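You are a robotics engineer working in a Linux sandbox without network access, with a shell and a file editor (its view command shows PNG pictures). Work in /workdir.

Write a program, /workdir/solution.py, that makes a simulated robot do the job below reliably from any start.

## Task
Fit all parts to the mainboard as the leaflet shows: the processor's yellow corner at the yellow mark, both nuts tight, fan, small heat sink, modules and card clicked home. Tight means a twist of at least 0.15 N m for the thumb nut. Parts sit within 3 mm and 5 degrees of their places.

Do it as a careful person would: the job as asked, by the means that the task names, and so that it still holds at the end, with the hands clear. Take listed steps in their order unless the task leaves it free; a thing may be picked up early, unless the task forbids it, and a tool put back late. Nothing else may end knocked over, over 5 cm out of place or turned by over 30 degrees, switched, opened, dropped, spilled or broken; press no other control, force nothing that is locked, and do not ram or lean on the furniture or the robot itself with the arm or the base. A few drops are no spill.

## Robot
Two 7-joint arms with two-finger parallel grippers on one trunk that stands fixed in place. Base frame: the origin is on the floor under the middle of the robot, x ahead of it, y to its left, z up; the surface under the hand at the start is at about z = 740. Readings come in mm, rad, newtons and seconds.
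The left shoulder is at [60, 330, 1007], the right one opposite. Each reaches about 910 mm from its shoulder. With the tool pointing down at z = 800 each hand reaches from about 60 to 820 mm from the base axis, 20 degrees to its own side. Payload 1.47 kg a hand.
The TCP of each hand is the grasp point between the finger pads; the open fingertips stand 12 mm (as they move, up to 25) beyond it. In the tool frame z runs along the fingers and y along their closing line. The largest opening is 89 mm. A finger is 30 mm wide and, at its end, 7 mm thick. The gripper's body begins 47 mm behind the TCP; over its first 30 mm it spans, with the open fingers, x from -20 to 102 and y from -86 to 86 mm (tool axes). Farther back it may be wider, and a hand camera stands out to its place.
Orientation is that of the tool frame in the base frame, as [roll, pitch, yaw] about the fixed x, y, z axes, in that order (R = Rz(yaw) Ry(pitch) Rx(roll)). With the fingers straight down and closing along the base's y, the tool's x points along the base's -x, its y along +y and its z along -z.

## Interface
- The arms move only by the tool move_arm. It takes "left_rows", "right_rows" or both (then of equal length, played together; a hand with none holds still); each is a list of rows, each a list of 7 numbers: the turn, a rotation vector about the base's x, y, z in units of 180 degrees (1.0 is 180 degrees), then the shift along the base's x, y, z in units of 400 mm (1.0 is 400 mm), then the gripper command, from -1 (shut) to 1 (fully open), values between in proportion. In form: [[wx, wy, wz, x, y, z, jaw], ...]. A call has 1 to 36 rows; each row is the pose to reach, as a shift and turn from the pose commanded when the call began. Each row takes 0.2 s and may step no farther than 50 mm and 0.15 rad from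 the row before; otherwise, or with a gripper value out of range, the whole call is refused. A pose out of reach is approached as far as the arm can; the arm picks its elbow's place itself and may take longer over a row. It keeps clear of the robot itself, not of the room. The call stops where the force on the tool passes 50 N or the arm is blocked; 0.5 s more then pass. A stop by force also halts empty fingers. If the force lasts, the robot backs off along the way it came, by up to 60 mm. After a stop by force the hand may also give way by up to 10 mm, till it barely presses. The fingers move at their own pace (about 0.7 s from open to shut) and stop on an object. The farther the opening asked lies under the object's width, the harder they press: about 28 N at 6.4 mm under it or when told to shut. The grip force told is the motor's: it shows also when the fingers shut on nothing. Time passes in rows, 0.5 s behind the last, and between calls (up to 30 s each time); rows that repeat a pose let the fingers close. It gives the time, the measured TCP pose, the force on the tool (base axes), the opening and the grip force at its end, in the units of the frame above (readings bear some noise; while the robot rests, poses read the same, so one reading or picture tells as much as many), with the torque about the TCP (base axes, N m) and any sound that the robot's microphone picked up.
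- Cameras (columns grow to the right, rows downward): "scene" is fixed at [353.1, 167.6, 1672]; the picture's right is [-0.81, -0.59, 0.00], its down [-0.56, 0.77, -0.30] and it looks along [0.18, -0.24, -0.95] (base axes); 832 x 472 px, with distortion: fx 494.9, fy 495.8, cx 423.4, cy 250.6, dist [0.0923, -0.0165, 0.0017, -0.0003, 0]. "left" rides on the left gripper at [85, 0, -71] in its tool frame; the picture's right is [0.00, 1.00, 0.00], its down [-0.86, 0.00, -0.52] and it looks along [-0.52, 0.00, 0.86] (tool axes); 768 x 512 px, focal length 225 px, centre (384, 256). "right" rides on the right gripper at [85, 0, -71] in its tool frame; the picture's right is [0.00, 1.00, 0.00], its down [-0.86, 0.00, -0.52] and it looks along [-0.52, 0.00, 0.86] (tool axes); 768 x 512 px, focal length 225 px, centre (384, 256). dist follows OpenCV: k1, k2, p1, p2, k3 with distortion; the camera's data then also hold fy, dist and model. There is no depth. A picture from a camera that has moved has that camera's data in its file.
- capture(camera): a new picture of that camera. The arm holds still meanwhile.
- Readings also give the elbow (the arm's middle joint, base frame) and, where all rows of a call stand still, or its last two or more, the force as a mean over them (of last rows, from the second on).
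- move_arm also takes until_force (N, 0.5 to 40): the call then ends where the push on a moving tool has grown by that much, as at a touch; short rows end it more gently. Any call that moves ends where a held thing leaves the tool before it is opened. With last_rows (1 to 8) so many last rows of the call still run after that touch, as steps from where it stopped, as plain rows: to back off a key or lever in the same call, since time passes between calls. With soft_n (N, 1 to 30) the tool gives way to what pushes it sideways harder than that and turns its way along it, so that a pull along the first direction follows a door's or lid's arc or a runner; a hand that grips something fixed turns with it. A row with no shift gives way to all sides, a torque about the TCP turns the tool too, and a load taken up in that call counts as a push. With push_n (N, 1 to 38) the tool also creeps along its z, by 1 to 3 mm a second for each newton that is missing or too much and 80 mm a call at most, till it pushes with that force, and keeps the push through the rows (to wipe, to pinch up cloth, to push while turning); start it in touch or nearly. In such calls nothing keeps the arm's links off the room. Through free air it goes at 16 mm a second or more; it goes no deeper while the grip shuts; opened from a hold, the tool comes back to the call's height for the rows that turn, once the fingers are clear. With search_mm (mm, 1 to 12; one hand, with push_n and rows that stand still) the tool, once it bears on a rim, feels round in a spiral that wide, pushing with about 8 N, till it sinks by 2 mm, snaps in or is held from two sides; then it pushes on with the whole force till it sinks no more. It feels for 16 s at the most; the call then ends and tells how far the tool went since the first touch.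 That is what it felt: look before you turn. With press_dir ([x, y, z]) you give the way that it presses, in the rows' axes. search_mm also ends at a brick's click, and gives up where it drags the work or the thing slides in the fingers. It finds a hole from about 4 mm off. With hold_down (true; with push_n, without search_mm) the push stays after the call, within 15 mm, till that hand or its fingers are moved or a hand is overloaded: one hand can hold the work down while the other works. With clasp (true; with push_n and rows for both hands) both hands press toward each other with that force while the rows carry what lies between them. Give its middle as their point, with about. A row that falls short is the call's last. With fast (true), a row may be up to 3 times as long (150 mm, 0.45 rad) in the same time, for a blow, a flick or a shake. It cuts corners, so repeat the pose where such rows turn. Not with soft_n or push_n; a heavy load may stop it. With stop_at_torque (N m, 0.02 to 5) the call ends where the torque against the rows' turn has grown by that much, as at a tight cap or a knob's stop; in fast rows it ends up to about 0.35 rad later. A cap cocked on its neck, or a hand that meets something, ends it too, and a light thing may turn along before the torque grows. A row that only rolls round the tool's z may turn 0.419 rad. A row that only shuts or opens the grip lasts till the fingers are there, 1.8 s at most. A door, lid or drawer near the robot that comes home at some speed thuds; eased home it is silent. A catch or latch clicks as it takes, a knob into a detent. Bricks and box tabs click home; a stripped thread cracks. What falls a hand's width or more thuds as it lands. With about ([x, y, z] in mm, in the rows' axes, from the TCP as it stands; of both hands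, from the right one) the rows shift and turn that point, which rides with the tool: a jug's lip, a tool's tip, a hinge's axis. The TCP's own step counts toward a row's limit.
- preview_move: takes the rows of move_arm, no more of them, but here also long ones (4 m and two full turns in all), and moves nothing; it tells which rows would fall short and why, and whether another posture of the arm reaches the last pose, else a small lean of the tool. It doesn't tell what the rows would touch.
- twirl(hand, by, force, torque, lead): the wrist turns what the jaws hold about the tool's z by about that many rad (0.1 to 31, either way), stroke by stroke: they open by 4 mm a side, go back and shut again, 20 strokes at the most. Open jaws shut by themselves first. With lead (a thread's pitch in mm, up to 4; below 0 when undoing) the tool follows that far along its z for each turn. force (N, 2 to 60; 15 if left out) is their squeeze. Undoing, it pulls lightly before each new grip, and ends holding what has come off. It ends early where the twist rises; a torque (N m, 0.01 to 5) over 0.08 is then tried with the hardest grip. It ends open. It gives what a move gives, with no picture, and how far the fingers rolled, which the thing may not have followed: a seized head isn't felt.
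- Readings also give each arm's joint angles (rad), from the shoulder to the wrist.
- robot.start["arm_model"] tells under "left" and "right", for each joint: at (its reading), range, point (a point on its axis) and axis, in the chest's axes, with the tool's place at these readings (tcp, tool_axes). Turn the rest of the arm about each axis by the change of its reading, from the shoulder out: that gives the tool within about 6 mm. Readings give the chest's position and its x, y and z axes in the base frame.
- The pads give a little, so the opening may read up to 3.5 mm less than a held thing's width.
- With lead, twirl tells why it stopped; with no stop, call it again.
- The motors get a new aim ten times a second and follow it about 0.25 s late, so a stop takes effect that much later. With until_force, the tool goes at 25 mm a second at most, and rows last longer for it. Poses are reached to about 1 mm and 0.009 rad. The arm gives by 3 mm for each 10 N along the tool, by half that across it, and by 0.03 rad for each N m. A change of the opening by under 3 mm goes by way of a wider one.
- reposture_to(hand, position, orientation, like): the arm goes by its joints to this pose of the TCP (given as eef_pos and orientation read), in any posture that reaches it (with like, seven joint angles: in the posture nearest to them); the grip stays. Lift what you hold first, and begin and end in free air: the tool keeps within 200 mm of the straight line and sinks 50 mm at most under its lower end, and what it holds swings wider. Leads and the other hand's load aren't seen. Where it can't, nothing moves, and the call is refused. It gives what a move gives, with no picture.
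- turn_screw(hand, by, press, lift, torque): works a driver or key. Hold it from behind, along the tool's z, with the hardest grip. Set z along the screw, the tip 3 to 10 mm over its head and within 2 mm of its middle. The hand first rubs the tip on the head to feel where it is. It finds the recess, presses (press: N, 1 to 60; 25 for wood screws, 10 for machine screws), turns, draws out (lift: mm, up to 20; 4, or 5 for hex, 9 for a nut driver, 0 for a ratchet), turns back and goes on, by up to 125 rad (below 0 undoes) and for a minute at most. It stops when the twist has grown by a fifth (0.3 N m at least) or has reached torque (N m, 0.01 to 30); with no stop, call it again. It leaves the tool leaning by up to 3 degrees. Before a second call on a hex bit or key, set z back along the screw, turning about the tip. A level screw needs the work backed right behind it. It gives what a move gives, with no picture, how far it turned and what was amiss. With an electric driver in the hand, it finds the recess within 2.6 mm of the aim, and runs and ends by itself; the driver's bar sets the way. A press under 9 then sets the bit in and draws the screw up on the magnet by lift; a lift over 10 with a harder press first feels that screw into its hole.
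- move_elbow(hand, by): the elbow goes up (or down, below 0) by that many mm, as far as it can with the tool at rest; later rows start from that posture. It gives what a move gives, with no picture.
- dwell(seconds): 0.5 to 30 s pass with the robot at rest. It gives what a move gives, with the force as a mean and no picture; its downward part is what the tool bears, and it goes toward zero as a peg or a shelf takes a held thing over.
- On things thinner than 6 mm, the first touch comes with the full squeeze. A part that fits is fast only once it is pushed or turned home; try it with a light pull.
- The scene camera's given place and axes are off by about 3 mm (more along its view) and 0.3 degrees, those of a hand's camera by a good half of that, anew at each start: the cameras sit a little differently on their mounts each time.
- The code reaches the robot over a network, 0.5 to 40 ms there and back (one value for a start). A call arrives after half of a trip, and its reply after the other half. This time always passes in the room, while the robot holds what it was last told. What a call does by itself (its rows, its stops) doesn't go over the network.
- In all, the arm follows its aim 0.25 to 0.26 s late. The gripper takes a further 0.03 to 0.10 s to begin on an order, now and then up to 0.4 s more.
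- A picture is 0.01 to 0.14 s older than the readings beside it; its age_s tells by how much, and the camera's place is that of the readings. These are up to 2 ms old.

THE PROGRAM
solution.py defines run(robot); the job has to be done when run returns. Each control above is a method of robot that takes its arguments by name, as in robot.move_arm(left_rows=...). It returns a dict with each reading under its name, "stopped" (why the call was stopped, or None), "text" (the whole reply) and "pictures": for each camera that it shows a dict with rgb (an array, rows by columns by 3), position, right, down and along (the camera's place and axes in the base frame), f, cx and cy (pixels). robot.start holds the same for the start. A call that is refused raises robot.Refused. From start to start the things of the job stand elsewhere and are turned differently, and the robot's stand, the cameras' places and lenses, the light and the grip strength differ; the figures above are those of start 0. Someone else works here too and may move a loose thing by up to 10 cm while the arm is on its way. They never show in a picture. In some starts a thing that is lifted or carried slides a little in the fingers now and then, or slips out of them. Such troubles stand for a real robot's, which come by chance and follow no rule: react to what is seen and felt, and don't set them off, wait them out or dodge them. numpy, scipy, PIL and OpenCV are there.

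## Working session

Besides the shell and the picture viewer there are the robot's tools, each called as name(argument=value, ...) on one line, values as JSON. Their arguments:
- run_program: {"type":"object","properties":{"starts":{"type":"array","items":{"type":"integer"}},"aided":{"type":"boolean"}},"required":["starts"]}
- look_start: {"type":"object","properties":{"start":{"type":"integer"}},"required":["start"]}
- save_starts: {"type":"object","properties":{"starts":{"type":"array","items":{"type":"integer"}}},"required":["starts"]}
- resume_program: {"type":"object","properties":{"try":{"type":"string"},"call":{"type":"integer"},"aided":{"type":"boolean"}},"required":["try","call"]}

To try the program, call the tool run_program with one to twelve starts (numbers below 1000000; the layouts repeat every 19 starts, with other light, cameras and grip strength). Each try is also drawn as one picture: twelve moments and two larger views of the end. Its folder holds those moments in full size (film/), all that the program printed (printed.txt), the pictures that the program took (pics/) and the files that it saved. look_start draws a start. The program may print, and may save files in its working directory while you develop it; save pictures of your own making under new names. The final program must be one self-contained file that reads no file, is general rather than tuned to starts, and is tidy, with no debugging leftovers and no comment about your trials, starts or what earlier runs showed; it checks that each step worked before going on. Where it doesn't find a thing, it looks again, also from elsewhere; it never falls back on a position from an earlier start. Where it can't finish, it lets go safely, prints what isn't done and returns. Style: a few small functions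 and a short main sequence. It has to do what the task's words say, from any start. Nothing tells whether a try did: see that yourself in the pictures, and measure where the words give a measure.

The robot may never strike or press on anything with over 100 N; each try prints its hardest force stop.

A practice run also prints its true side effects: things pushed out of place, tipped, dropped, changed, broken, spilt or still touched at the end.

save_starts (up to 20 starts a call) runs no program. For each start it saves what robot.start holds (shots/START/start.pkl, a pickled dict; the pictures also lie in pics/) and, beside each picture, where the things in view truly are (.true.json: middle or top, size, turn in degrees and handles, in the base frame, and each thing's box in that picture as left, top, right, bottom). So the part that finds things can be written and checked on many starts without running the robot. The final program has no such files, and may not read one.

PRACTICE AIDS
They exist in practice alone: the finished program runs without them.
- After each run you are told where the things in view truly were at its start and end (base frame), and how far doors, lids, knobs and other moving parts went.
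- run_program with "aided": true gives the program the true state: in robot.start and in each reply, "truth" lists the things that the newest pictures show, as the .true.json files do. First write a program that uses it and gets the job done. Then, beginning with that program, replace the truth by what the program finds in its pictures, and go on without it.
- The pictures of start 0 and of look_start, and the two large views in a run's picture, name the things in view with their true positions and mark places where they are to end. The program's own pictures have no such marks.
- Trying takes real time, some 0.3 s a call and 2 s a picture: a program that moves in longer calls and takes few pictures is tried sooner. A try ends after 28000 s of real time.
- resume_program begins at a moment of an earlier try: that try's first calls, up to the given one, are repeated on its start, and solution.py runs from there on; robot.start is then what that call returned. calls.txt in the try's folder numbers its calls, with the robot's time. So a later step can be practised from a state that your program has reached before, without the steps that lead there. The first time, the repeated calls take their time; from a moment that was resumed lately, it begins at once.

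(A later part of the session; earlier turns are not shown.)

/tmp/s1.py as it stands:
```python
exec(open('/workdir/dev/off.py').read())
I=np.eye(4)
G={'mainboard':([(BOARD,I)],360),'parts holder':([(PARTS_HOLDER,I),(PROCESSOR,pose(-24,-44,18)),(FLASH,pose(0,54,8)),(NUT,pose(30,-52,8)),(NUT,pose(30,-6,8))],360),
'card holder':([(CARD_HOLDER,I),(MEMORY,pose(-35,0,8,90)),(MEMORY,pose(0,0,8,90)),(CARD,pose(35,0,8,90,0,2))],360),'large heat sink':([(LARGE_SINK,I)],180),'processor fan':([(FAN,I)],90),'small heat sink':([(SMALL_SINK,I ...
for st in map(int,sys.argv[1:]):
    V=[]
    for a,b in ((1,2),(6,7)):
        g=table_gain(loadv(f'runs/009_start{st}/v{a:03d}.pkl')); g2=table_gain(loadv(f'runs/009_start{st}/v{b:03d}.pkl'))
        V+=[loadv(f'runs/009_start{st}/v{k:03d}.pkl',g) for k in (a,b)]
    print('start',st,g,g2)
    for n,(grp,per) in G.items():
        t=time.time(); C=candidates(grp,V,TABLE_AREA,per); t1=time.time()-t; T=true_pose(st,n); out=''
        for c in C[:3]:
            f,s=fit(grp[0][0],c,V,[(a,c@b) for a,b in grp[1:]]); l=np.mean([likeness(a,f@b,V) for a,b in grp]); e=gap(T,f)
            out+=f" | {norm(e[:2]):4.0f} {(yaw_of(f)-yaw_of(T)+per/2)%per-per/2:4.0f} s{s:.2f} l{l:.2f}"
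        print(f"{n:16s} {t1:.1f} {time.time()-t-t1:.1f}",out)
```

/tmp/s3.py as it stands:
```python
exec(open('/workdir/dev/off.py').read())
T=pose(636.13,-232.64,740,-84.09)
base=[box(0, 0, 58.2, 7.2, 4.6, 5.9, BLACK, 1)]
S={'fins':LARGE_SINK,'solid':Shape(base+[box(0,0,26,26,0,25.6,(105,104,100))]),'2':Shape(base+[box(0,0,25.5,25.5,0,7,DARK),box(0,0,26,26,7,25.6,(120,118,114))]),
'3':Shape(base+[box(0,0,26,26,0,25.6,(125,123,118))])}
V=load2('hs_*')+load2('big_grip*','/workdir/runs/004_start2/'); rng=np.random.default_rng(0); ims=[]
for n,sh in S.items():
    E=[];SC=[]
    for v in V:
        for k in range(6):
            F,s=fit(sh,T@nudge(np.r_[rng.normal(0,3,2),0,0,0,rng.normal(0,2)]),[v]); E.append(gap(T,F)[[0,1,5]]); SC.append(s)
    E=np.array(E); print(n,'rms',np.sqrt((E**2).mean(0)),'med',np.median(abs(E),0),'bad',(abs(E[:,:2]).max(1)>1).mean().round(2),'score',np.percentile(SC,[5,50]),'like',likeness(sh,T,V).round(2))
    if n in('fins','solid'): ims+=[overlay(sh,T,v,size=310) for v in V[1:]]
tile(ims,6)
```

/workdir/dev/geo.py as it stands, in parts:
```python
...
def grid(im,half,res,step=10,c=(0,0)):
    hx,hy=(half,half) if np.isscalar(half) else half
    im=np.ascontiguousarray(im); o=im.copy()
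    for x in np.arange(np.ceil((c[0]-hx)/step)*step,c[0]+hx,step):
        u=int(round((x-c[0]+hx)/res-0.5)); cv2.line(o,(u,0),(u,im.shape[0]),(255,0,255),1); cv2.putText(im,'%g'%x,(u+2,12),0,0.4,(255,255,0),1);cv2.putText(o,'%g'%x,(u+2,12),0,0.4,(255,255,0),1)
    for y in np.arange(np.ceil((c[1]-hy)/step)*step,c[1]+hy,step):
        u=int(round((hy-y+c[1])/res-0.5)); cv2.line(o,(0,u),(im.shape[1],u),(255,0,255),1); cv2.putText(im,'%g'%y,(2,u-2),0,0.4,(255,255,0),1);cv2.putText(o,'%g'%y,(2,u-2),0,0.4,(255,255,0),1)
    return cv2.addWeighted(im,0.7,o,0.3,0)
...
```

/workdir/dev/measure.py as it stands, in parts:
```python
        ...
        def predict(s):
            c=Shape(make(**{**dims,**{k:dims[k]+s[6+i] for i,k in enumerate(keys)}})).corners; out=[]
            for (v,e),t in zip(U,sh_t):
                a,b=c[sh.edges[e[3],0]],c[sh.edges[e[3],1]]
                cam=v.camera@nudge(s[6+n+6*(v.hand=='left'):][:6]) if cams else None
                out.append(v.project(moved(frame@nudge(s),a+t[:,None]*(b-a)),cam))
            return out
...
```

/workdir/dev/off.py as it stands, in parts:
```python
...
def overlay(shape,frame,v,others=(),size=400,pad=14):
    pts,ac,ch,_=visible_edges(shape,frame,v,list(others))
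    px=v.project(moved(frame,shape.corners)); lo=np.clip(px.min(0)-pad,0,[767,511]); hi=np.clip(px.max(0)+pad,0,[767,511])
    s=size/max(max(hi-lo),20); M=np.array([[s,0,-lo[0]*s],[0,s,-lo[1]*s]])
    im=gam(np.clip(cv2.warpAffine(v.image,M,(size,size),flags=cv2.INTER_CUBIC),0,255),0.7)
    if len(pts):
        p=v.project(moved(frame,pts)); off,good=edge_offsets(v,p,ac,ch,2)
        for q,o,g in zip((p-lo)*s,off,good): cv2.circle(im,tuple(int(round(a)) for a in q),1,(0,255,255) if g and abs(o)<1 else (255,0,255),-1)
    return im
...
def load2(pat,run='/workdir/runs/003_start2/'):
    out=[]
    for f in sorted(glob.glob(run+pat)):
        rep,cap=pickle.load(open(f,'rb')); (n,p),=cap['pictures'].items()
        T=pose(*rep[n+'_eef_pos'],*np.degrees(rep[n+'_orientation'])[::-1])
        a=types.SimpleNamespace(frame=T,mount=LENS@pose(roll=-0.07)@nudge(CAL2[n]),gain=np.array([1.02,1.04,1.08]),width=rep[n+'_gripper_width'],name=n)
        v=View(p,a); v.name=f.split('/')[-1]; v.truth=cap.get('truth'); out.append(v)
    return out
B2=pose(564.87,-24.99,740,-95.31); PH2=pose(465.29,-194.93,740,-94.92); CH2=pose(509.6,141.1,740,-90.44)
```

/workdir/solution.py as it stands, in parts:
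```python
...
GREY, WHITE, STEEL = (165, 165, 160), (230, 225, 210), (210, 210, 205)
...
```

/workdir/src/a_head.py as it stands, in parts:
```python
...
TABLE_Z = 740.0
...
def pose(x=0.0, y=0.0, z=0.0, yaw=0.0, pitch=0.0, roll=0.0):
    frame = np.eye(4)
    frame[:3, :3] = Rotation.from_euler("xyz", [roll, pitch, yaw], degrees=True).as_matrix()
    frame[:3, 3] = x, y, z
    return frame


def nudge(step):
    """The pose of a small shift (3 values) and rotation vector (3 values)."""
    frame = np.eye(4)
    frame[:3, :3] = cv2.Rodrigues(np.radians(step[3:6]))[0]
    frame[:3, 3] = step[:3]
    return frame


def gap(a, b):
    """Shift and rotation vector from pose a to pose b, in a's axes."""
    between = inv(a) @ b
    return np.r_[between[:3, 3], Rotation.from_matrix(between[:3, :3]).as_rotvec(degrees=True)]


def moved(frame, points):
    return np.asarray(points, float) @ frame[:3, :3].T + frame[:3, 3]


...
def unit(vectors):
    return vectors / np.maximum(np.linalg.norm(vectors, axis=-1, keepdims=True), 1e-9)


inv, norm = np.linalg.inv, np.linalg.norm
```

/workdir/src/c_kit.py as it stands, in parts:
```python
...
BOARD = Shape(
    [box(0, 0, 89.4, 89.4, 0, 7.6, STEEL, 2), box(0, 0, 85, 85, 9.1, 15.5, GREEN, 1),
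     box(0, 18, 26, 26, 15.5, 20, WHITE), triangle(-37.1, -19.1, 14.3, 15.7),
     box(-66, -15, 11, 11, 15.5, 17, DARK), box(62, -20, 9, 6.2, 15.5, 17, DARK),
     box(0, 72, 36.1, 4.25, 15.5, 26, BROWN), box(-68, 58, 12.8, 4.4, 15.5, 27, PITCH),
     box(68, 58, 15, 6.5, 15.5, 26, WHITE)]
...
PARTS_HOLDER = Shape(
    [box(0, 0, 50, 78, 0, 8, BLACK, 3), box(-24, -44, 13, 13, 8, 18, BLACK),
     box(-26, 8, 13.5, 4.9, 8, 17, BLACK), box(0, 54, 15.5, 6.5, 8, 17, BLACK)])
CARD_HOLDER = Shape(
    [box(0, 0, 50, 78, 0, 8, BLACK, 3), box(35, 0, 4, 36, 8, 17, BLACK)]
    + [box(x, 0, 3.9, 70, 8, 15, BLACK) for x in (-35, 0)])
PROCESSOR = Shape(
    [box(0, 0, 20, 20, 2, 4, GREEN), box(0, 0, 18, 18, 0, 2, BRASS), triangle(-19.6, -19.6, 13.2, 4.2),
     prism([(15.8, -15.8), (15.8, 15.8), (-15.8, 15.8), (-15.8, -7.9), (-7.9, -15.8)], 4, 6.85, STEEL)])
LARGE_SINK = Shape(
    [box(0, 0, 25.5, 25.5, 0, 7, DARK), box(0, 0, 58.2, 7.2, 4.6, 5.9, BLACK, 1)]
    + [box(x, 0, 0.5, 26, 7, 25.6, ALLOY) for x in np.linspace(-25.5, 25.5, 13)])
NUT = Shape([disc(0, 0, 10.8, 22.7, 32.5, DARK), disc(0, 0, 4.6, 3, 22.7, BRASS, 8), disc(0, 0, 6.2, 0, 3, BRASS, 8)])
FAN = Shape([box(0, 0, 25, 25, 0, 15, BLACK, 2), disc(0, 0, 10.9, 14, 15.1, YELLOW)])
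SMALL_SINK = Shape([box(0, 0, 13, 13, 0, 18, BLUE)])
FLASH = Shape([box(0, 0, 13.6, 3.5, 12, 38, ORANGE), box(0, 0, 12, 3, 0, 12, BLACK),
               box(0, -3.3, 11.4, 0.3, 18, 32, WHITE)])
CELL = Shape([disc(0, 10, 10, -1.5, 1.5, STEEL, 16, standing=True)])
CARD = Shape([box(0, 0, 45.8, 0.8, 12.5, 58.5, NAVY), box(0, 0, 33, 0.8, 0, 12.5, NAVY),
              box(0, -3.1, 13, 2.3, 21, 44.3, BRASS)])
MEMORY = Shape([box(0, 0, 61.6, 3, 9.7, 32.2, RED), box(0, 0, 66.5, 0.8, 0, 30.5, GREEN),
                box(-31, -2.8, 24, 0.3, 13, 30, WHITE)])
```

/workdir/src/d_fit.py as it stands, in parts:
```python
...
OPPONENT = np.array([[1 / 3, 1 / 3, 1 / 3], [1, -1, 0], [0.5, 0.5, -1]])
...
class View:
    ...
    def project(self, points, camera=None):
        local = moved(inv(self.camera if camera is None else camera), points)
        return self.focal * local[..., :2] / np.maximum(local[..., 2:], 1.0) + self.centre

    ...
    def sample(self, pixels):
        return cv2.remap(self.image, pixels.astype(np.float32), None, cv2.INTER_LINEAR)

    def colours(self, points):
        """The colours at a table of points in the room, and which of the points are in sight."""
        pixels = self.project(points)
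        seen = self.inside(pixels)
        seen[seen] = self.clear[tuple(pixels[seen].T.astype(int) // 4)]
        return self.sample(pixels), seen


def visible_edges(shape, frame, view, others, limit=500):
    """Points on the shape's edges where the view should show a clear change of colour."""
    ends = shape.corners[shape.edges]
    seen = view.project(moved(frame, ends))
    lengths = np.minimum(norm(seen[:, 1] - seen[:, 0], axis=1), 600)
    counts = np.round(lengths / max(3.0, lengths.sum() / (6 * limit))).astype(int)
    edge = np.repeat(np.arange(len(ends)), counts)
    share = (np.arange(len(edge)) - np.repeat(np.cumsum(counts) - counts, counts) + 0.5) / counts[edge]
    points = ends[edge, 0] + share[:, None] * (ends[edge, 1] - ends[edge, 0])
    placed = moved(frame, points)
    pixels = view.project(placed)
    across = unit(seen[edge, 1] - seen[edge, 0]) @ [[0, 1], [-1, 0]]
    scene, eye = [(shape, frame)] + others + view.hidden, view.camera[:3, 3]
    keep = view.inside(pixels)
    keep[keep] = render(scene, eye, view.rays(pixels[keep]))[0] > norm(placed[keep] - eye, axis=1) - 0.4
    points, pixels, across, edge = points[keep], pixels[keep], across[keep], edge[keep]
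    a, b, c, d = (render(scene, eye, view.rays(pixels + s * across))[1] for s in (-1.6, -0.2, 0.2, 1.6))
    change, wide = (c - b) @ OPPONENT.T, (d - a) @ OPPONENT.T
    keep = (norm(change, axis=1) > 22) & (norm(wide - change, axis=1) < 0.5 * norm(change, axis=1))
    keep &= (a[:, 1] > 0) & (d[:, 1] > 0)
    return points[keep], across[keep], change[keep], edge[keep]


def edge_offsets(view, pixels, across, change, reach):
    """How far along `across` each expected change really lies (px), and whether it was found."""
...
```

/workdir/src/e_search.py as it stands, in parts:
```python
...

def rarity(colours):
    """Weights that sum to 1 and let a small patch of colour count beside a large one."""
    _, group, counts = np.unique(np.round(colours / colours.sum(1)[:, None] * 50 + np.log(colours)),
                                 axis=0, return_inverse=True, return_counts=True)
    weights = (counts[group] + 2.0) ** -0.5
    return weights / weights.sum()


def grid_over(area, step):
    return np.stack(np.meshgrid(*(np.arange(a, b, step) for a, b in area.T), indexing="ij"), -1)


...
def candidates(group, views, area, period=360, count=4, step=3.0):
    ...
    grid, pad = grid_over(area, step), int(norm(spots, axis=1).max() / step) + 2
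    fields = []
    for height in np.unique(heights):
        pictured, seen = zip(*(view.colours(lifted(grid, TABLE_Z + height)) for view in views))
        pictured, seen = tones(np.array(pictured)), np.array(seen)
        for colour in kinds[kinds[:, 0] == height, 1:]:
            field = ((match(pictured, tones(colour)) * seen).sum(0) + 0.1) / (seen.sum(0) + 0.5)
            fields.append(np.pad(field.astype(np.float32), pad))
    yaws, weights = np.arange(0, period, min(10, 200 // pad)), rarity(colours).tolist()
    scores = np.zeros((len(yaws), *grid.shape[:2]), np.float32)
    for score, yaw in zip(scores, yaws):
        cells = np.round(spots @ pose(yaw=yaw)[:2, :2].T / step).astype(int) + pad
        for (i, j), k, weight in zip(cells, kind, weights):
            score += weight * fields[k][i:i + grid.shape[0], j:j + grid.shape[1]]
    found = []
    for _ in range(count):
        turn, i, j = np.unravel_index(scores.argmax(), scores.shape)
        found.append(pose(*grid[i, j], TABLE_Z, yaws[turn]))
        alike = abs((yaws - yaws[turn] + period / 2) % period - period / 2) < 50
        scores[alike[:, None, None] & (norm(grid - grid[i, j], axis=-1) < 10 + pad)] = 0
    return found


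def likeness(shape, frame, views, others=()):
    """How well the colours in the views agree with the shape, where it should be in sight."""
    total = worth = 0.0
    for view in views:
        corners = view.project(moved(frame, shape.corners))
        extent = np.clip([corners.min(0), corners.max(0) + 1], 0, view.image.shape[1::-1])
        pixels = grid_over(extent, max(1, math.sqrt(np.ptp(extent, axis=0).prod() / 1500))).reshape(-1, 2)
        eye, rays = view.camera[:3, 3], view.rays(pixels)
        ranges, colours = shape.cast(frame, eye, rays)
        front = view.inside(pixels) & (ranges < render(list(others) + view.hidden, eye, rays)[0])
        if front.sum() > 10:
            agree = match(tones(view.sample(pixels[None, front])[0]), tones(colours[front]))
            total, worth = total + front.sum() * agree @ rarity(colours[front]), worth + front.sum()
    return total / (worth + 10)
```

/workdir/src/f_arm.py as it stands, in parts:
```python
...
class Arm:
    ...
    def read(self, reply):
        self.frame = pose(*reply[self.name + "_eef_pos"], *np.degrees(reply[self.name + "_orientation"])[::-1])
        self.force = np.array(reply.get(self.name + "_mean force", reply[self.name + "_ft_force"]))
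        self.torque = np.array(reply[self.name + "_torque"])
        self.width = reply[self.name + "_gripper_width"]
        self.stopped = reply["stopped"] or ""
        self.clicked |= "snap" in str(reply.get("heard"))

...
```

View /tmp/m.png

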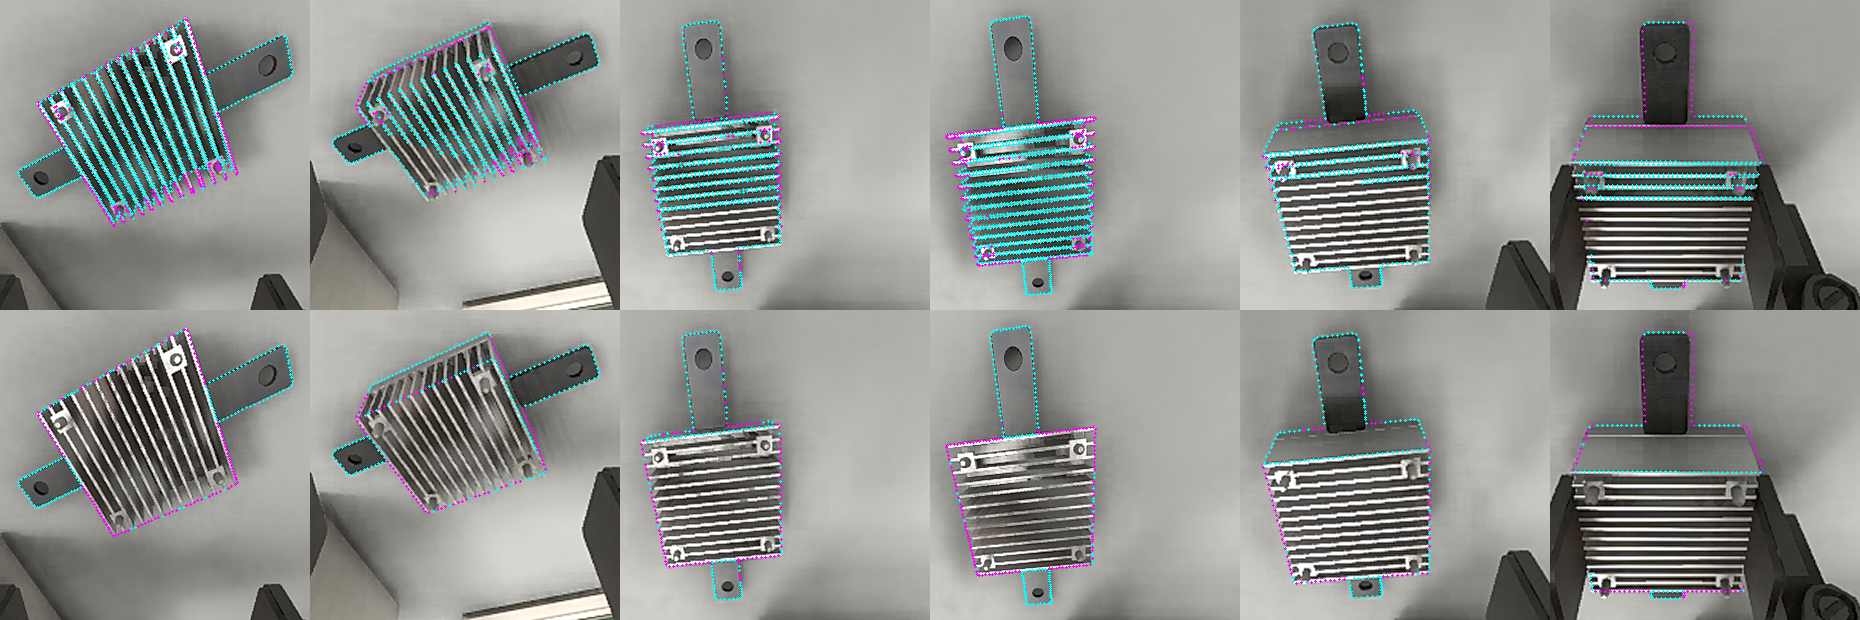

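```bash
cd /workdir; python3 - <<'E'
s=open('/workdir/src/d_fit.py').read()
a=s.index('    return points[keep], across[keep], change[keep], edge[keep]')
s=s[:a]+'''    kinds = np.c_[change / 30, abs(unit(ends[edge, 1] - ends[edge, 0]))][keep]
    return points[keep], across[keep], change[keep], rarity(kinds)


def edge_evidence(view, pixels, across, change, reach):
    """How strongly each expected change shows, at each half pixel along `across`."""
    steps = np.arange(-reach - 1, reach + 1.1, 0.5)
    line = pixels[:, None] + steps[:, None] * across[:, None]
    along = across[:, None] @ [[0, 1], [-1, 0]]
    profile = sum(view.sample(line + s * along) for s in (-1, 0, 1)) @ OPPONENT.T / 3
    slope = profile[:, 4:] - profile[:, :-4] + profile[:, 3:-1] - profile[:, 1:-3]
    evidence = np.maximum((slope * unit(change)[:, None]).sum(2), 0)
    evidence *= (evidence / (norm(slope, axis=2) + 1e-6)) ** 2
    return evidence / np.maximum(8, 0.18 * norm(change, axis=1))[:, None]


def edge_peaks(evidence, reach):
    """For each half pixel, the offset and strength (up to 1) of the edge that is nearest to it."""
    before, top, after = evidence[:, :-2], evidence[:, 1:-1], evidence[:, 2:]
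    steps = np.arange(-reach + 0.5, reach, 0.5)
    offsets = steps + 0.25 * (after - before) / np.maximum(2 * top - before - after, 1e-6)
    strength = np.minimum(top / 4, 1) * ((top >= before) & (top > after) & (top > 1))
    nearest = (strength[:, None] / (1 + np.square(steps - steps[:, None]) / 2)).argmax(2)
    return np.take_along_axis(offsets, nearest, 1), np.take_along_axis(strength, nearest, 1)


def settle(predict, edges, views, slack, reach):
    """The small step that lays predict(step) on the pictures' edges, and the share that it meets."""
    slack, start = np.array(slack, float), predict(np.zeros(len(slack)))
    offsets, strength = edge_peaks(np.vstack([edge_evidence(view, p, e[1], e[2], reach)
                                              for view, p, e in zip(views, start, edges)]), reach)
    start, across = np.vstack(start), np.vstack([e[1] for e in edges])
    weights, rows = np.hstack([e[3] for e in edges]), np.arange(len(start))
    slopes = np.array([((np.vstack(predict(d)) - start) * across).sum(1) / 0.05
                       for d in 0.05 * np.eye(len(slack))]).T

    def misses(steps):
        shifts = steps @ slopes.T
        cells = np.clip(np.round(2 * (shifts + reach) - 1).astype(int), 0, offsets.shape[1] - 1)
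        return offsets[rows, cells] - shifts, strength[rows, cells]

    steps, dice = np.zeros((1, len(slack))), np.random.default_rng(0)
    spread = np.minimum(slack, reach / np.maximum(abs(slopes).max(0), 1e-6))
    for blur in (2.0, 1.4, 1.0) if reach > 3 else ():
        steps = np.vstack([steps, dice.choice(steps, 700) + spread * dice.normal(0, 0.4, (700, len(slack)))])
        miss, strong = misses(steps)
        merit = strong / (1 + np.square(miss / blur)) @ weights / weights.sum()
        steps, spread = steps[np.argsort(0.02 * np.square(steps / slack).sum(1) - merit)[:25]], spread / 2.5
    step = steps[0]
    for scale in np.geomspace(1.5, 0.4, 8):
        miss, strong = misses(step)
        weight = weights / weights.mean() * (strong > 0) / (1 + np.square(miss / scale)) ** 2
        stiffness = slopes.T @ (slopes * weight[:, None]) + np.diag(2 / np.square(slack))
        step = np.linalg.solve(stiffness, slopes.T @ (weight * (miss + slopes @ step)))
    return step, ((strong > 0) & (abs(miss) < 1)) @ weights / weights.sum()


ON_TABLE = (8, 8, 0.5, 0.001, 0.001, 8)


def fit(shape, frame, views, others=(), slack=ON_TABLE, reaches=(14, 5, 2.5)):
    """The shape's pose refined on the views, and the share of its edges that they confirm."""
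    score = 0.0
    for reach in reaches:
        edges = [visible_edges(shape, frame, view, list(others)) for view in views]
        used = [(view, e) for view, e in zip(views, edges) if len(e[0]) >= 8]
        if not used:
            return frame, 0.0
        step, score = settle(lambda s: [v.project(moved(frame @ nudge(s), e[0])) for v, e in used],
                             [e for _, e in used], [v for v, _ in used], slack, reach)
        frame = frame @ nudge(step)
    return frame, score
'''
s=s.replace('''def visible_edges''','''def rarity(kinds):
    """Weights that let a few samples of one kind count beside many of another."""
    _, group, counts = np.unique(np.round(kinds), axis=0, return_inverse=True, return_counts=True)
    return (counts[group] + 4.0) ** -0.5


def visible_edges''')
open('/workdir/src/d_fit.py','w').write(s)
s=open('/workdir/src/e_search.py').read()
a=s.index('def rarity'); b=s.index('def grid_over')
s=s[:a]+s[b:]
a=s.index('    yaws, weights ='); b=s.index('    found = []')
s=s[:a]+'''    yaws, weights = np.arange(0, period, min(10, 200 // pad)), rarity(colours)
    inner = (colours != GREY).any(1).astype(int)
    weights = (weights / np.bincount(inner, weights)[inner]).tolist()
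    scores = np.zeros((len(yaws), 2, *grid.shape[:2]), np.float32)
    for score, yaw in zip(scores, yaws):
        cells = np.round(spots @ pose(yaw=yaw)[:2, :2].T / step).astype(int) + pad
        for (i, j), k, half, weight in zip(cells, kind, inner, weights):
            score[half] += weight * fields[k][i:i + grid.shape[0], j:j + grid.shape[1]]
    scores = scores[:, 0] * scores[:, 1] ** 2
'''+s[b:]
s=s.replace("found.append(pose(*grid[i, j], TABLE_Z, yaws[turn]))","found.append((pose(*grid[i, j], TABLE_Z, yaws[turn]), float(scores[turn, i, j])))")
s=s.replace('''            total, worth = total + front.sum() * agree @ rarity(colours[front]), worth + front.sum()
    return total / (worth + 10)''','''            weights = rarity(colours[front])
            total, worth = total + agree @ weights, worth + weights.sum()
    return total / (worth + 1)''')
open('/workdir/src/e_search.py','w').write(s)
s=open('/workdir/dev/off.py').read()
s=s.replace("off,good=edge_offsets(v,p,ac,ch,2)","o_,s_=edge_peaks(edge_evidence(v,p,ac,ch,2.5),2.5); off,good=o_[:,4],s_[:,4]>0")
open('/workdir/dev/off.py','w').write(s)
s=open('/tmp/s1.py').read()
s=s.replace("for c in C[:3]:","for c,q in C[:3]:").replace("l{l:.2f}","l{l:.2f} q{q:.2f}")
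open('/tmp/s1.py','w').write(s)
E
OMP_NUM_THREADS=1 python3 /tmp/s3.py & OMP_NUM_THREADS=1 python3 /tmp/s1.py 6 13 15 3; wait
```

```text
fins rms [1.94 0.36 0.06] med [0.11 0.12 0.05] bad 0.14 score [0.67 0.75] like 0.67
solid rms [2.15 2.04 0.65] med [0.1  0.22 0.09] bad 0.26 score [0.32 0.62] like 0.61
2 rms [2.11 0.51 0.51] med [0.09 0.13 0.06] bad 0.1 score [0.53 0.62] like 0.6
3 rms [0.33 1.49 0.52] med [0.09 0.22 0.08] bad 0.21 score [0.55 0.64] like 0.6
start 6 [1.1  1.03 0.98] [0.97 0.91 0.86]
mainboard        4.4 4.4  |    1    0 s0.74 l0.63 q0.27 |    9  -90 s0.22 l0.37 q0.16 |   17   90 s0.20 l0.36 q0.14
parts holder     2.2 1.3  |    0    0 s0.84 l0.71 q0.32 |   69  -90 s0.17 l0.29 q0.15 |   52 -161 s0.12 l0.43 q0.14
card holder      1.0 1.2  |    2   -0 s0.64 l0.47 q0.29 |   33 -177 s0.35 l0.29 q0.08 |  410 -137 s0.15 l0.24 q0.07
large heat sink  1.0 1.1  |    1    0 s0.74 l0.69 q0.33 |    1  -88 s0.44 l0.57 q0.23 |   33  -59 s0.21 l0.54 q0.22
processor fan    0.4 0.5  |    1   -0 s0.76 l0.73 q0.36 |  413  -12 s0.09 l0.50 q0.17 |  498   41 s0.08 l0.57 q0.16
small heat sink  0.3 0.4  |    1    1 s0.77 l0.60 q0.27 |  385  -39 s0.14 l0.12 q0.12 |  458    0 s0.45 l0.31 q0.12
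start 13 [1.1  1.06 1.07] [1.17 1.13 1.14]
mainboard        5.4 5.7  |    1    0 s0.55 l0.61 q0.22 |   22  -90 s0.12 l0.38 q0.14 |   30 -139 s0.09 l0.34 q0.12
parts holder     2.4 1.4  |    4   -0 s0.60 l0.68 q0.28 |   51 -128 s0.09 l0.48 q0.13 |   10  147 s0.10 l0.47 q0.13
card holder      1.1 1.3  |    2   -0 s0.54 l0.46 q0.24 |   46  175 s0.34 l0.15 q0.08 |  404 -145 s0.14 l0.25 q0.07
large heat sink  1.2 1.6  |    2    0 s0.60 l0.79 q0.37 |   40   48 s0.19 l0.67 q0.26 |   22  -65 s0.25 l0.71 q0.26
processor fan    0.5 0.6  |    0   -0 s0.82 l0.72 q0.32 |  373   10 s0.21 l0.64 q0.17 |  440  -21 s0.14 l0.65 q0.16
small heat sink  0.7 0.3  |    0   -1 s0.81 l0.65 q0.30 |  473   -7 s0.16 l0.12 q0.12 |  554   34 s0.38 l0.33 q0.12
start 15 [1.17 1.15 1.13] [1.09 1.07 1.06]
mainboard        5.7 5.6  |    0   -0 s0.64 l0.63 q0.24 |   21  -81 s0.13 l0.38 q0.14 |   30 -130 s0.10 l0.34 q0.13
parts holder     2.2 1.4  |    2    0 s0.63 l0.68 q0.28 |   60  -73 s0.06 l0.32 q0.15 |   39  -90 s0.27 l0.40 q0.14
card holder      1.0 1.3  |    1    1 s0.52 l0.49 q0.21 |    1 -179 s0.47 l0.24 q0.08 |  397 -170 s0.15 l0.25 q0.08
large heat sink  1.4 1.2  |    3   -0 s0.57 l0.71 q0.27 |   37   50 s0.08 l0.49 q0.23 |   64   14 s0.21 l0.67 q0.23
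processor fan    0.5 0.6  |    1   -0 s0.73 l0.69 q0.30 |  427   -7 s0.22 l0.61 q0.22 |  465  -10 s0.20 l0.59 q0.18
small heat sink  0.4 0.4  |    2   -1 s0.54 l0.59 q0.26 |  454   36 s0.34 l0.32 q0.12 |  380   -6 s0.12 l0.11 q0.08
start 3 [1.07 1.04 1.01] [1.11 1.08 1.06]
mainboard        4.9 5.0  |    1   -0 s0.80 l0.64 q0.26 |   33 -117 s0.10 l0.37 q0.16 |   19   90 s0.18 l0.35 q0.13
parts holder     2.0 1.3  |    1   -0 s0.75 l0.71 q0.31 |   40  -90 s0.23 l0.42 q0.15 |   35   49 s0.08 l0.45 q0.15
card holder      0.9 1.4  |    0    0 s0.74 l0.53 q0.33 |   28 -180 s0.38 l0.24 q0.10 |  394 -168 s0.14 l0.26 q0.09
large heat sink  1.1 1.1  |    4    0 s0.64 l0.78 q0.38 |   19   60 s0.21 l0.69 q0.24 |   28  -72 s0.19 l0.57 q0.23
processor fan    0.3 0.5  |    1   -0 s0.85 l0.76 q0.38 |  367   36 s0.29 l0.60 q0.23 |  411  -25 s0.13 l0.59 q0.18
small heat sink  0.4 0.4  |    1   -1 s0.80 l0.60 q0.23 |  460  -28 s0.65 l0.81 q0.16 |  414  -18 s0.31 l0.29 q0.09
```

```bash
cd /workdir; cat > /tmp/s4.py <<'E'
exec(open('/workdir/dev/off.py').read())
ex=float(sys.argv[1]); c0=float(sys.argv[2])
def rarity(kinds):
    _, group, counts = np.unique(np.round(kinds), axis=0, return_inverse=True, return_counts=True)
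    return (counts[group] + c0) ** -ex
PHS=[(PROCESSOR,PH2@pose(-24,-44,18)),(FLASH,PH2@pose(0,54,8)),(NUT,PH2@pose(30,-52,8)),(NUT,PH2@pose(30,-6,8)),(CELL,PH2@pose(-26,8,8))]
CHS=[(MEMORY,CH2@pose(-35,0,8,90,0,2)),(MEMORY,CH2@pose(0,0,8,90,0,2)),(CARD,CH2@pose(35,0,8,90,0,2))]
T=[('big',LARGE_SINK,pose(636.13,-232.64,740,-84.09),'hs_*',[],3),('board',BOARD,B2,'board_0[0-5]*',[],3),('ph',PARTS_HOLDER,PH2,'ph_0[0-5]*',PHS,3),('ch',CARD_HOLDER,CH2,'ch_0[0-5]*',CHS,3),
('fan',FAN,pose(717.26,125.12,740,-81.8),'fan*',[],3),('ss',SMALL_SINK,pose(637.16,175.48,740,162.83),'ss*',[],3),('cpu',*PHS[0],'ph_0[0-5]*',PHS[1:]+[(PARTS_HOLDER,PH2)],1.5),('nut',*PHS[3],'ph_0[0-5]*',PHS[:3]+[(PARTS_HOLDER,PH2)],1),
('flash',*PHS[1],'ph_0[0-5]*',PHS[2:]+[(PARTS_HOLDER,PH2)],1),('cell',*PHS[4],'ph_0[0-5]*',PHS[:4]+[(PARTS_HOLDER,PH2)],1),('mem',*CHS[1],'ch_0[0-5]*',CHS[::2]+[(CARD_HOLDER,CH2)],1),('card',*CHS[2],'ch_0[0-5]*',CHS[:2]+[(CARD_HOLDER,CH2)],1)]
rng=np.random.default_rng(0)
for n,sh,F0,pat,oth,sg in T:
    E=[];SC=[];V=load2(pat); t=time.time()
    for v in V:
        for k in range(8 if n=='big' else 3):
            F,s=fit(sh,F0@nudge(np.r_[rng.normal(0,sg,2),0,0,0,rng.normal(0,sg*.6)]),[v],oth,**({} if sg==3 else dict(slack=(2,2,.5,.3,.3,2),reaches=(6,2.5)))); E.append(gap(F0,F)[[0,1,5]]); SC.append(s)
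    E=np.array(E); print(f'{n:6s} mean',np.median(E,0),'med',np.median(abs(E),0),'bad',(abs(E[:,:2]).max(1)>1.2).mean().round(2),'score',np.percentile(SC,[5,50]),'like',np.array([likeness(sh,F0,[v],oth) for v in V]),f'{(time.time()-t)/len(E):.2f}s')
E
export OMP_NUM_THREADS=1; python3 /tmp/s4.py 0.5 4 > /tmp/o1 & python3 /tmp/s4.py 0.8 10 > /tmp/o2; wait; cat /tmp/o1; cut -c1-100 /tmp/o2
```

```text
big    mean [-0.08 -0.03 -0.03] med [0.11 0.1  0.04] bad 0.19 score [0.64 0.75] like [0.6  0.66 0.73 0.62 0.65 0.67] 0.39s
board  mean [-0.02 -0.   -0.05] med [0.04 0.08 0.05] bad 0.0 score [0.75 0.84] like [0.68 0.65 0.68 0.68 0.62 0.63] 0.49s
ph     mean [ 0.01  0.01 -0.01] med [0.14 0.14 0.02] bad 0.06 score [0.88 0.94] like [0.88 0.87 0.88 0.83 0.84 0.82] 0.15s
ch     mean [-0.    0.13  0.02] med [0.18 0.15 0.03] bad 0.0 score [0.91 0.99] like [0.75 0.73 0.67 0.78 0.74 0.81] 0.12s
fan    mean [-0.16 -0.01  0.04] med [0.16 0.1  0.04] bad 0.0 score [1. 1.] like [0.68 0.65 0.78] 0.09s
ss     mean [0.06 0.26 0.19] med [0.19 0.26 0.2 ] bad 0.06 score [0.48 0.63] like [0.74 0.6  0.64 0.44 0.67 0.6 ] 0.06s
cpu    mean [-0.01 -0.08 -0.05] med [0.09 0.08 0.18] bad 0.0 score [0.8  0.89] like [0.74 0.76 0.63 0.77 0.65 0.59] 0.07s
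nut    mean [ 0.06 -0.08 -0.03] med [0.25 0.39 0.5 ] bad 0.22 score [0.   0.75] like [0.91 0.9  0.88 0.8  0.78 0.55] 0.05s
flash  mean [-0.02  0.14  0.01] med [0.17 0.14 0.09] bad 0.0 score [0.85 0.88] like [0.76 0.74 0.7  0.76 0.79 0.7 ] 0.06s
cell   mean [-0.11  0.04 -0.35] med [0.16 0.17 0.51] bad 0.0 score [0.85 0.89] like [0.71 0.64 0.64 0.56 0.58 0.28] 0.05s
mem    mean [ 0.14 -0.04  0.04] med [0.18 0.11 0.04] bad 0.0 score [0.84 0.95] like [0.77 0.82 0.62 0.68 0.69 0.62] 0.08s
card   mean [-0.08 -0.52  0.1 ] med [0.32 0.52 0.1 ] bad 0.0 score [0.59 0.8 ] like [0.71 0.79 0.54 0.38 0.45 0.7 ] 0.09s
big    mean [-0.08 -0.03 -0.03] med [0.1  0.11 0.04] bad 0.17 score [0.59 0.7 ] like [0.56 0.62 0.67
board  mean [-0.02  0.   -0.05] med [0.04 0.08 0.05] bad 0.0 score [0.73 0.84] like [0.66 0.63 0.65 
ph     mean [ 0.01  0.01 -0.01] med [0.14 0.14 0.02] bad 0.06 score [0.84 0.91] like [0.75 0.73 0.75
ch     mean [-0.    0.13  0.02] med [0.18 0.16 0.03] bad 0.0 score [0.89 0.98] like [0.65 0.64 0.59 
fan    mean [-0.17  0.    0.04] med [0.17 0.1  0.04] bad 0.0 score [1. 1.] like [0.63 0.61 0.74] 0.0
ss     mean [0.06 0.26 0.19] med [0.19 0.26 0.19] bad 0.06 score [0.49 0.63] like [0.63 0.55 0.54 0.
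cpu    mean [-0.01 -0.08 -0.04] med [0.1  0.08 0.18] bad 0.0 score [0.8  0.89] like [0.67 0.68 0.58 
nut    mean [ 0.06 -0.08 -0.03] med [0.25 0.39 0.5 ] bad 0.22 score [0.   0.75] like [0.75 0.74 0.79
flash  mean [-0.01  0.15  0.  ] med [0.18 0.15 0.11] bad 0.0 score [0.85 0.88] like [0.66 0.64 0.61 
cell   mean [-0.11  0.04 -0.35] med [0.15 0.17 0.51] bad 0.0 score [0.85 0.89] like [0.65 0.59 0.58 
mem    mean [ 0.15 -0.04  0.04] med [0.18 0.11 0.04] bad 0.0 score [0.83 0.95] like [0.63 0.68 0.52 
card   mean [-0.08 -0.55  0.11] med [0.32 0.55 0.11] bad 0.0 score [0.57 0.78] like [0.58 0.68 0.51 
```

```bash
cd /workdir; python3 - <<'E'
s=open('/workdir/src/d_fit.py').read()
s=s.replace('''    steps, dice = np.zeros((1, len(slack))), np.random.default_rng(0)
    spread = np.minimum(slack, reach / np.maximum(abs(slopes).max(0), 1e-6))
    for blur in (2.0, 1.4, 1.0) if reach > 3 else ():
        steps = np.vstack([steps, dice.choice(steps, 700) + spread * dice.normal(0, 0.4, (700, len(slack)))])
''','''    steps, dice = np.zeros((1, len(slack))), np.random.default_rng(0)
    spread = np.minimum(slack, reach / np.maximum(abs(slopes).max(0), 1e-6))
    scans = np.vstack([share * np.diag(spread) for share in np.linspace(-1, 1, 41)])
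    for blur in (2.0, 1.4, 1.0) if reach > 3 else ():
        scatter = spread * dice.normal(0, 0.4, (600, len(slack)))
        steps = np.vstack([steps, steps[0] + scans, dice.choice(steps, len(scatter)) + scatter])
''').replace("reaches=(14, 5, 2.5)","reaches=(14, 10, 2.5)")
open('/workdir/src/d_fit.py','w').write(s)
E
export OMP_NUM_THREADS=1; python3 /tmp/s4.py 0.5 4 > /tmp/o1 & python3 /tmp/s4.py 0.7 10 > /tmp/o2; wait; cut -c1-85 /tmp/o1 | head -8; cut -c1-85 /tmp/o2|head -1
```

```text
big    mean [-0.08 -0.03 -0.03] med [0.11 0.1  0.04] bad 0.12 score [0.65 0.75] like 
board  mean [-0.02 -0.   -0.05] med [0.04 0.07 0.05] bad 0.0 score [0.75 0.84] like [
ph     mean [ 0.01  0.01 -0.01] med [0.14 0.14 0.02] bad 0.06 score [0.88 0.94] like 
ch     mean [-0.    0.13  0.02] med [0.18 0.15 0.03] bad 0.0 score [0.91 0.99] like [
fan    mean [-0.16 -0.01  0.04] med [0.16 0.1  0.04] bad 0.0 score [1. 1.] like [0.68
ss     mean [0.06 0.26 0.2 ] med [0.19 0.27 0.2 ] bad 0.06 score [0.47 0.63] like [0.
cpu    mean [-0.01 -0.08 -0.05] med [0.09 0.08 0.18] bad 0.0 score [0.8  0.89] like [
nut    mean [ 0.06 -0.08 -0.03] med [0.25 0.39 0.5 ] bad 0.22 score [0.   0.75] like 
big    mean [-0.08 -0.03 -0.03] med [0.11 0.1  0.04] bad 0.12 score [0.61 0.72] like 
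```

```bash
cd /workdir; cat > /tmp/s5.py <<'E'
exec(open('/workdir/dev/off.py').read())
F0=pose(636.13,-232.64,740,-84.09)
for v in load2('hs_*'):
    o=[]
    for dx in (-8.5,-4.25,0,4.25,8.5):
        F,s=fit(LARGE_SINK,F0@pose(dx),[v],reaches=(2.5,2.5)); F2,s2=fit(LARGE_SINK,F0@pose(dx),[v]); o.append(f'{gap(F0,F)[0]:5.1f} {s:.2f} -> {gap(F0,F2)[0]:5.1f}')
    print(' | '.join(o))
E
python3 /tmp/s5.py
```

```text
 -7.7 0.58 ->   0.8 |  -3.4 0.67 ->   0.8 |   0.8 0.79 ->   0.8 |   5.1 0.68 ->   0.8 |   9.3 0.64 ->   9.3
 -8.6 0.56 ->  -4.4 |  -4.4 0.63 ->  -0.1 |  -0.1 0.75 ->  -0.1 |   4.2 0.63 ->  -0.1 |   8.4 0.57 ->   4.1
 -8.6 0.56 ->  -0.1 |  -4.4 0.65 ->  -0.1 |  -0.1 0.73 ->  -0.1 |   4.1 0.63 ->  -0.1 |   8.3 0.63 ->   8.3
 -8.6 0.60 ->  -8.7 |  -4.4 0.67 ->  -4.4 |  -0.2 0.75 ->  -0.2 |   4.1 0.67 ->   4.1 |   8.4 0.62 ->   8.4
 -8.6 0.55 ->  -4.3 |  -4.3 0.60 ->  -0.1 |  -0.1 0.72 ->  -0.1 |   4.2 0.62 ->   4.2 |   8.4 0.58 ->   8.4
 -8.5 0.44 ->  -8.4 |  -4.2 0.48 ->   0.0 |   0.0 0.78 ->   0.0 |   4.2 0.53 ->   0.1 |   8.6 0.55 ->   8.6
```

```bash
cd /workdir; for r in 004 005 006; do echo == $r; sed -n '/^def run/,$p' runs/${r}_start2/solution.py | head -42 | cut -c1-210; done; grep -c . runs/005_start2/printed.txt; grep "stroke\|back" runs/005_start2/printed.txt | head -24 | cut -c1-170
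```

```text
== 004
def run(robot):
    L=Arm(robot,'left'); R=Arm(robot,'right')
    L.go(pose(400,350,1000)@DOWN)
    T=pose(400,-60,790,-90)@DOWN; R.over(T,width=40); R.go(T,hold=1); R.servo(T,6); R.still(3)
    for d in [(0.5,0),(0.5,0),(-0.5,0),(0,1),(0,-1),(2,0)]:
        T=pose(d[0],d[1])@T; R.go(T,hold=1,tag=f'small{d}')
    for k in range(3): R.dz(-5,1,'down5')
    R.dz(-20,1,'touch',until_force=3); R.still(4); R.dz(-1,1,hold=3);R.dz(-1,1,hold=3); R.dz(8); R.still(1,6); R.dz(-20,1,'touch',until_force=3); R.still(4); R.dz(-1,1,hold=3); R.dz(10)
    # processor
    g=grip(2.0,40,-90); P=PH@pose(-24,-44,18)
    R.pick(P@g,40,'cpu',10)
    S=B@pose(0,18,20.2)
    R.over(S@g); R.go(raised(S@g,25)); R.servo(raised(S@g,10)); R.snap('cpu_over')
    R.dz(-14,1,'touch',until_force=3); R.log('rel',S@g); R.still(3); R.snap('cpu_touch')
    R.still(1,48); R.dz(40,20,hold=2); R.snap('cpu_left')
    R.still(1,10); T=S@grip(7,10,-90); R.go(raised(T,8)); R.dz(-14,1,'touch',until_force=5); R.log('rel',T); R.still(5,push_n=12); R.log('rel',T); R.dz(40,20); R.still(1,89); R.snap('cpu_pressed')
    # large sink
    P=pose(636.13,-232.64,740,-84.09); g=grip(11,52,0)
    R.pick(P@g,52,'big',14)
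    S=B@pose(0,18,27)
    R.over(S@g); R.go(raised(S@g,35)); R.servo(raised(S@g,18)); R.snap('big_over')
    R.dz(-24,1,'touch',until_force=4); R.log('rel',S@g); R.still(5,push_n=10); R.log('rel',S@g); R.snap('big_touch')
    R.still(1,62); R.dz(50,20,hold=2); R.snap('big_left')
    # nut
    P=PH@pose(30,-6,8); g=grip(22,22,-90)
    R.pick(P@g,22,'nut',12)
    S=B@pose(50,18,35)
    R.over(S@g); R.go(raised(S@g,35)); R.servo(raised(S@g,15)); R.snap('nut_over')
    R.dz(-22,1,'touch',until_force=4); R.log('rel',S@g); R.snap('nut_touch')
    for k in range(3):
        R.read(robot.twirl(hand='right',by=12,lead=1.0,torque=0.25)); R.log('twirl',S@g)
    R.dz(40,20,hold=2); R.snap('nut_left')
== 005
def run(robot):
    L=Arm(robot,'left'); R=Arm(robot,'right')
    R.still(1,32); stroke(R,-2.9,tag='back')
    done=False
    for k in range(9):
        R.still(1,0,'grip')
        try: stroke(R,5.2,0,stop_at_torque=0.2)
        except robot.Refused as e: print(e); break
        stop=R.rep['stopped']; R.still(3); R.snap(f'n{k}')
        if stop:
            for j in range(3): stroke(R,0.05,0); R.still(3)
            break
        R.still(1,32); stroke(R,-5.2,tag='back')
    R.still(1,32); R.dz(50,20)
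    # accuracy
    T=pose(500,200,850,90)@DOWN; L.over(T); L.go(T,hold=1)
    def rel(d,n=1,hold=0,w=(0,0,0)):
        p0=L.T.copy(); q0=np.array(L.q)
        rows=[[*(np.array(w)*(i+1)/n/180),*(np.array(d)*(i+1)/n/400),1.0] for i in range(n)]; rows=[[float(x) for x in r] for r in rows]
        L.read(robot.move_arm(left_rows=rows+[rows[-1]]*hold)); rel.c+=d
        print(d,n,'err',L.T[:3,3]-rel.c,gap(T,L.T)[3:],'dq',np.round((np.array(L.q)-q0)*1000).astype(int))
    rel.c=T[:3,3].copy()
    for k in range(3): rel((0,0,10),2); rel((0,0,-10),2)
    for k in range(6): rel((0,0,-1))
    for k in range(4): rel((0,0,-3),3)
    for k in range(6): rel((0.3,0,0))
    for k in range(4): rel((0,0.3,0))
    for k in range(3): rel((0,0,0.02))
    for k in range(3): rel((0,0,-3),10)
    for k in range(3): rel((0,0,-3),1,4)
== 006
def run(robot):
    L=Arm(robot,'left'); R=Arm(robot,'right')
    turns(R,3,'a')
    P=PH@pose(30,-52,8); g=grip(22,22,-90)
    R.pick(P@g,22,'nut2',12)
    S=B@pose(-50,18,35)
    R.over(S@g); R.go(raised(S@g,35)); R.servo(raised(S@g,15))
    R.dz(-22,1,'touch',until_force=4); R.log('rel',S@g); R.snap('nut2_touch')
    turns(R,7,'b')
    G=B@pose(50,18,35)@g; R.over(G,width=34); R.go(raised(G,20)); R.go(G,step=5,until_force=5); R.servo(G,2)
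    turns(R,6,'c')
    G=B@pose(-50,18,34)@g; R.over(G,width=34); R.go(raised(G,20)); R.go(G,step=5,until_force=5); R.servo(G,2)
    turns(R,3,'d')
    R.over(pose(420,-260,900,-95)@DOWN,900)
    g=grip(3,50,180); L.pick(pose(717.26,125.12,740,-81.8)@g,50,'fan',14)
    insert(L,B@pose(0,18,51.8)@g,'fan',10,50)
    g=grip(6,26,0); L.pick(pose(637.16,175.48,740,162.83)@g,26,'small',14)
    insert(L,B@pose(-66,-15,17.5,-90)@g,'small',10,26)
    L.over(pose(420,260,900,95)@DOWN,900)
    g=grip(22,7,0); R.pick(PH@pose(0,54,8)@g,7,'flash',14)
    insert(R,B@pose(68,58,16.5)@g,'flash',13,7)
    g=grip(11.5,3,0); R.pick(PH@pose(-26,8,8)@g,3,'cell',12)
    insert(R,B@pose(-68,58,17)@g,'cell',13,3)
    R.over(pose(420,-260,900,-95)@DOWN,900)
    g=grip(46,2,180); L.pick(pose(509.47,106.12,748,-0.45,0,2)@pose(0,0,0)@g,2,'card',14)
    insert(L,B@pose(0,72,16.5)@g,'card',13,2)
    g=grip(16,6,180)
    for k,(x,y,slot) in enumerate([(509.67,141.21,-43),(509.89,176.01,-67)]):
        L.pick(pose(x,y,748,-0.45,0,2)@g,6,f'mem{k}',14)
        insert(L,B@pose(0,slot,16.5)@g,f'mem{k}',20,6)
    L.over(pose(420,260,900,95)@DOWN,900)
95
136.8 r back at [578.  -77.3 824.5]  f [-0.5  0.  -0.5] tq [0.0, 0.01, -0.01] w 32.2 g 0.1 q7 -2.314 
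141.5 r stroke at [577.8 -76.7 823.7]  f [-0.2  0.  -0.1] tq [0.03, -0.02, -0.02] w 20.5 g 27.8 q7 2.443 
147.6 r back at [577.8 -77.5 823.8]  f [-0.3 -0.1 -1.3] tq [0.06, 0.0, -0.01] w 32.1 g 0.1 q7 -2.321 
152.3 r stroke at [577.8 -76.6 823.2]  f [ 0.7  1.8 -1.6] tq [-0.03, -0.03, -0.01] w 20.8 g 27.8 q7 2.452 
158.2 r back at [577.9 -76.6 823.6]  f [-1.  -0.2  0.1] tq [0.0, -0.01, 0.01] w 31.8 g 0.1 q7 -2.327 
162.4 r stroke at [577.6 -76.9 823.5]  f [-1.4  0.  -0.1] tq [0.01, 0.04, 0.02] w 21.0 g 28.2 q7 2.45 
167.7 r back at [578.  -76.5 824.9]  f [-0.5  0.6 -0.1] tq [0.02, 0.03, -0.01] w 32.1 g 0.1 q7 -2.316 
171.7 r stroke at [577.6 -76.9 823.8]  f [-0.6 -0.9  0.5] tq [0.01, 0.03, -0.02] w 21.2 g 27.7 q7 2.45 
176.9 r back at [577.1 -77.1 823.6]  f [ 0.1 -0.2  0.2] tq [-0.01, 0.02, 0.0] w 32.0 g 0.0 q7 -2.321 
181.6 r stroke at [577.7 -76.8 823.1]  f [ 1.7 -0.7 -2. ] tq [0.05, 0.06, 0.0] w 21.1 g 27.7 q7 2.452 
187.5 r back at [577.1 -76.1 824.4]  f [0.2 0.8 0.3] tq [-0.01, 0.01, 0.03] w 32.1 g 0.0 q7 -2.311 
191.6 r stroke at [577.3 -77.3 823.5]  f [-2.2 -2.5 -0.1] tq [0.02, -0.03, 0.02] w 21.1 g 27.7 q7 2.461 
196.7 r back at [577.9 -76.6 824.5]  f [-0.7 -0.5 -0.9] tq [0.03, -0.02, 0.0] w 32.1 g 0.0 q7 -2.314 
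200.7 r stroke at [577.6 -77.1 823.8]  f [-2.   1.4  0.9] tq [0.03, 0.05, 0.04] w 20.8 g 27.3 q7 2.459 
205.8 r back at [578.6 -77.2 823.1]  f [0.5 0.1 0.5] tq [0.0, 0.02, 0.02] w 32.1 g 0.0 q7 -2.306 
210.1 r stroke at [578.2 -76.5 822.8]  f [0.1 1.1 0.3] tq [0.02, 0.0, 0.0] w 21.3 g 27.5 q7 2.456 
216.7 r back at [577.6 -77.4 824.3]  f [0.2 0.  0.1] tq [0.0, 0.0, -0.05] w 32.0 g 0.1 q7 -2.304 
220.7 r stroke at [577.6 -77.  823.6]  f [-2.6  0.9 -0.3] tq [-0.1, -0.03, 0.02] w 21.3 g 27.7 q7 2.447 
225.9 r back at [578.2 -77.  824.5]  f [-1.1 -0.3 -0.3] tq [0.0, -0.01, 0.0] w 31.9 g 0.0 q7 -2.314 
```

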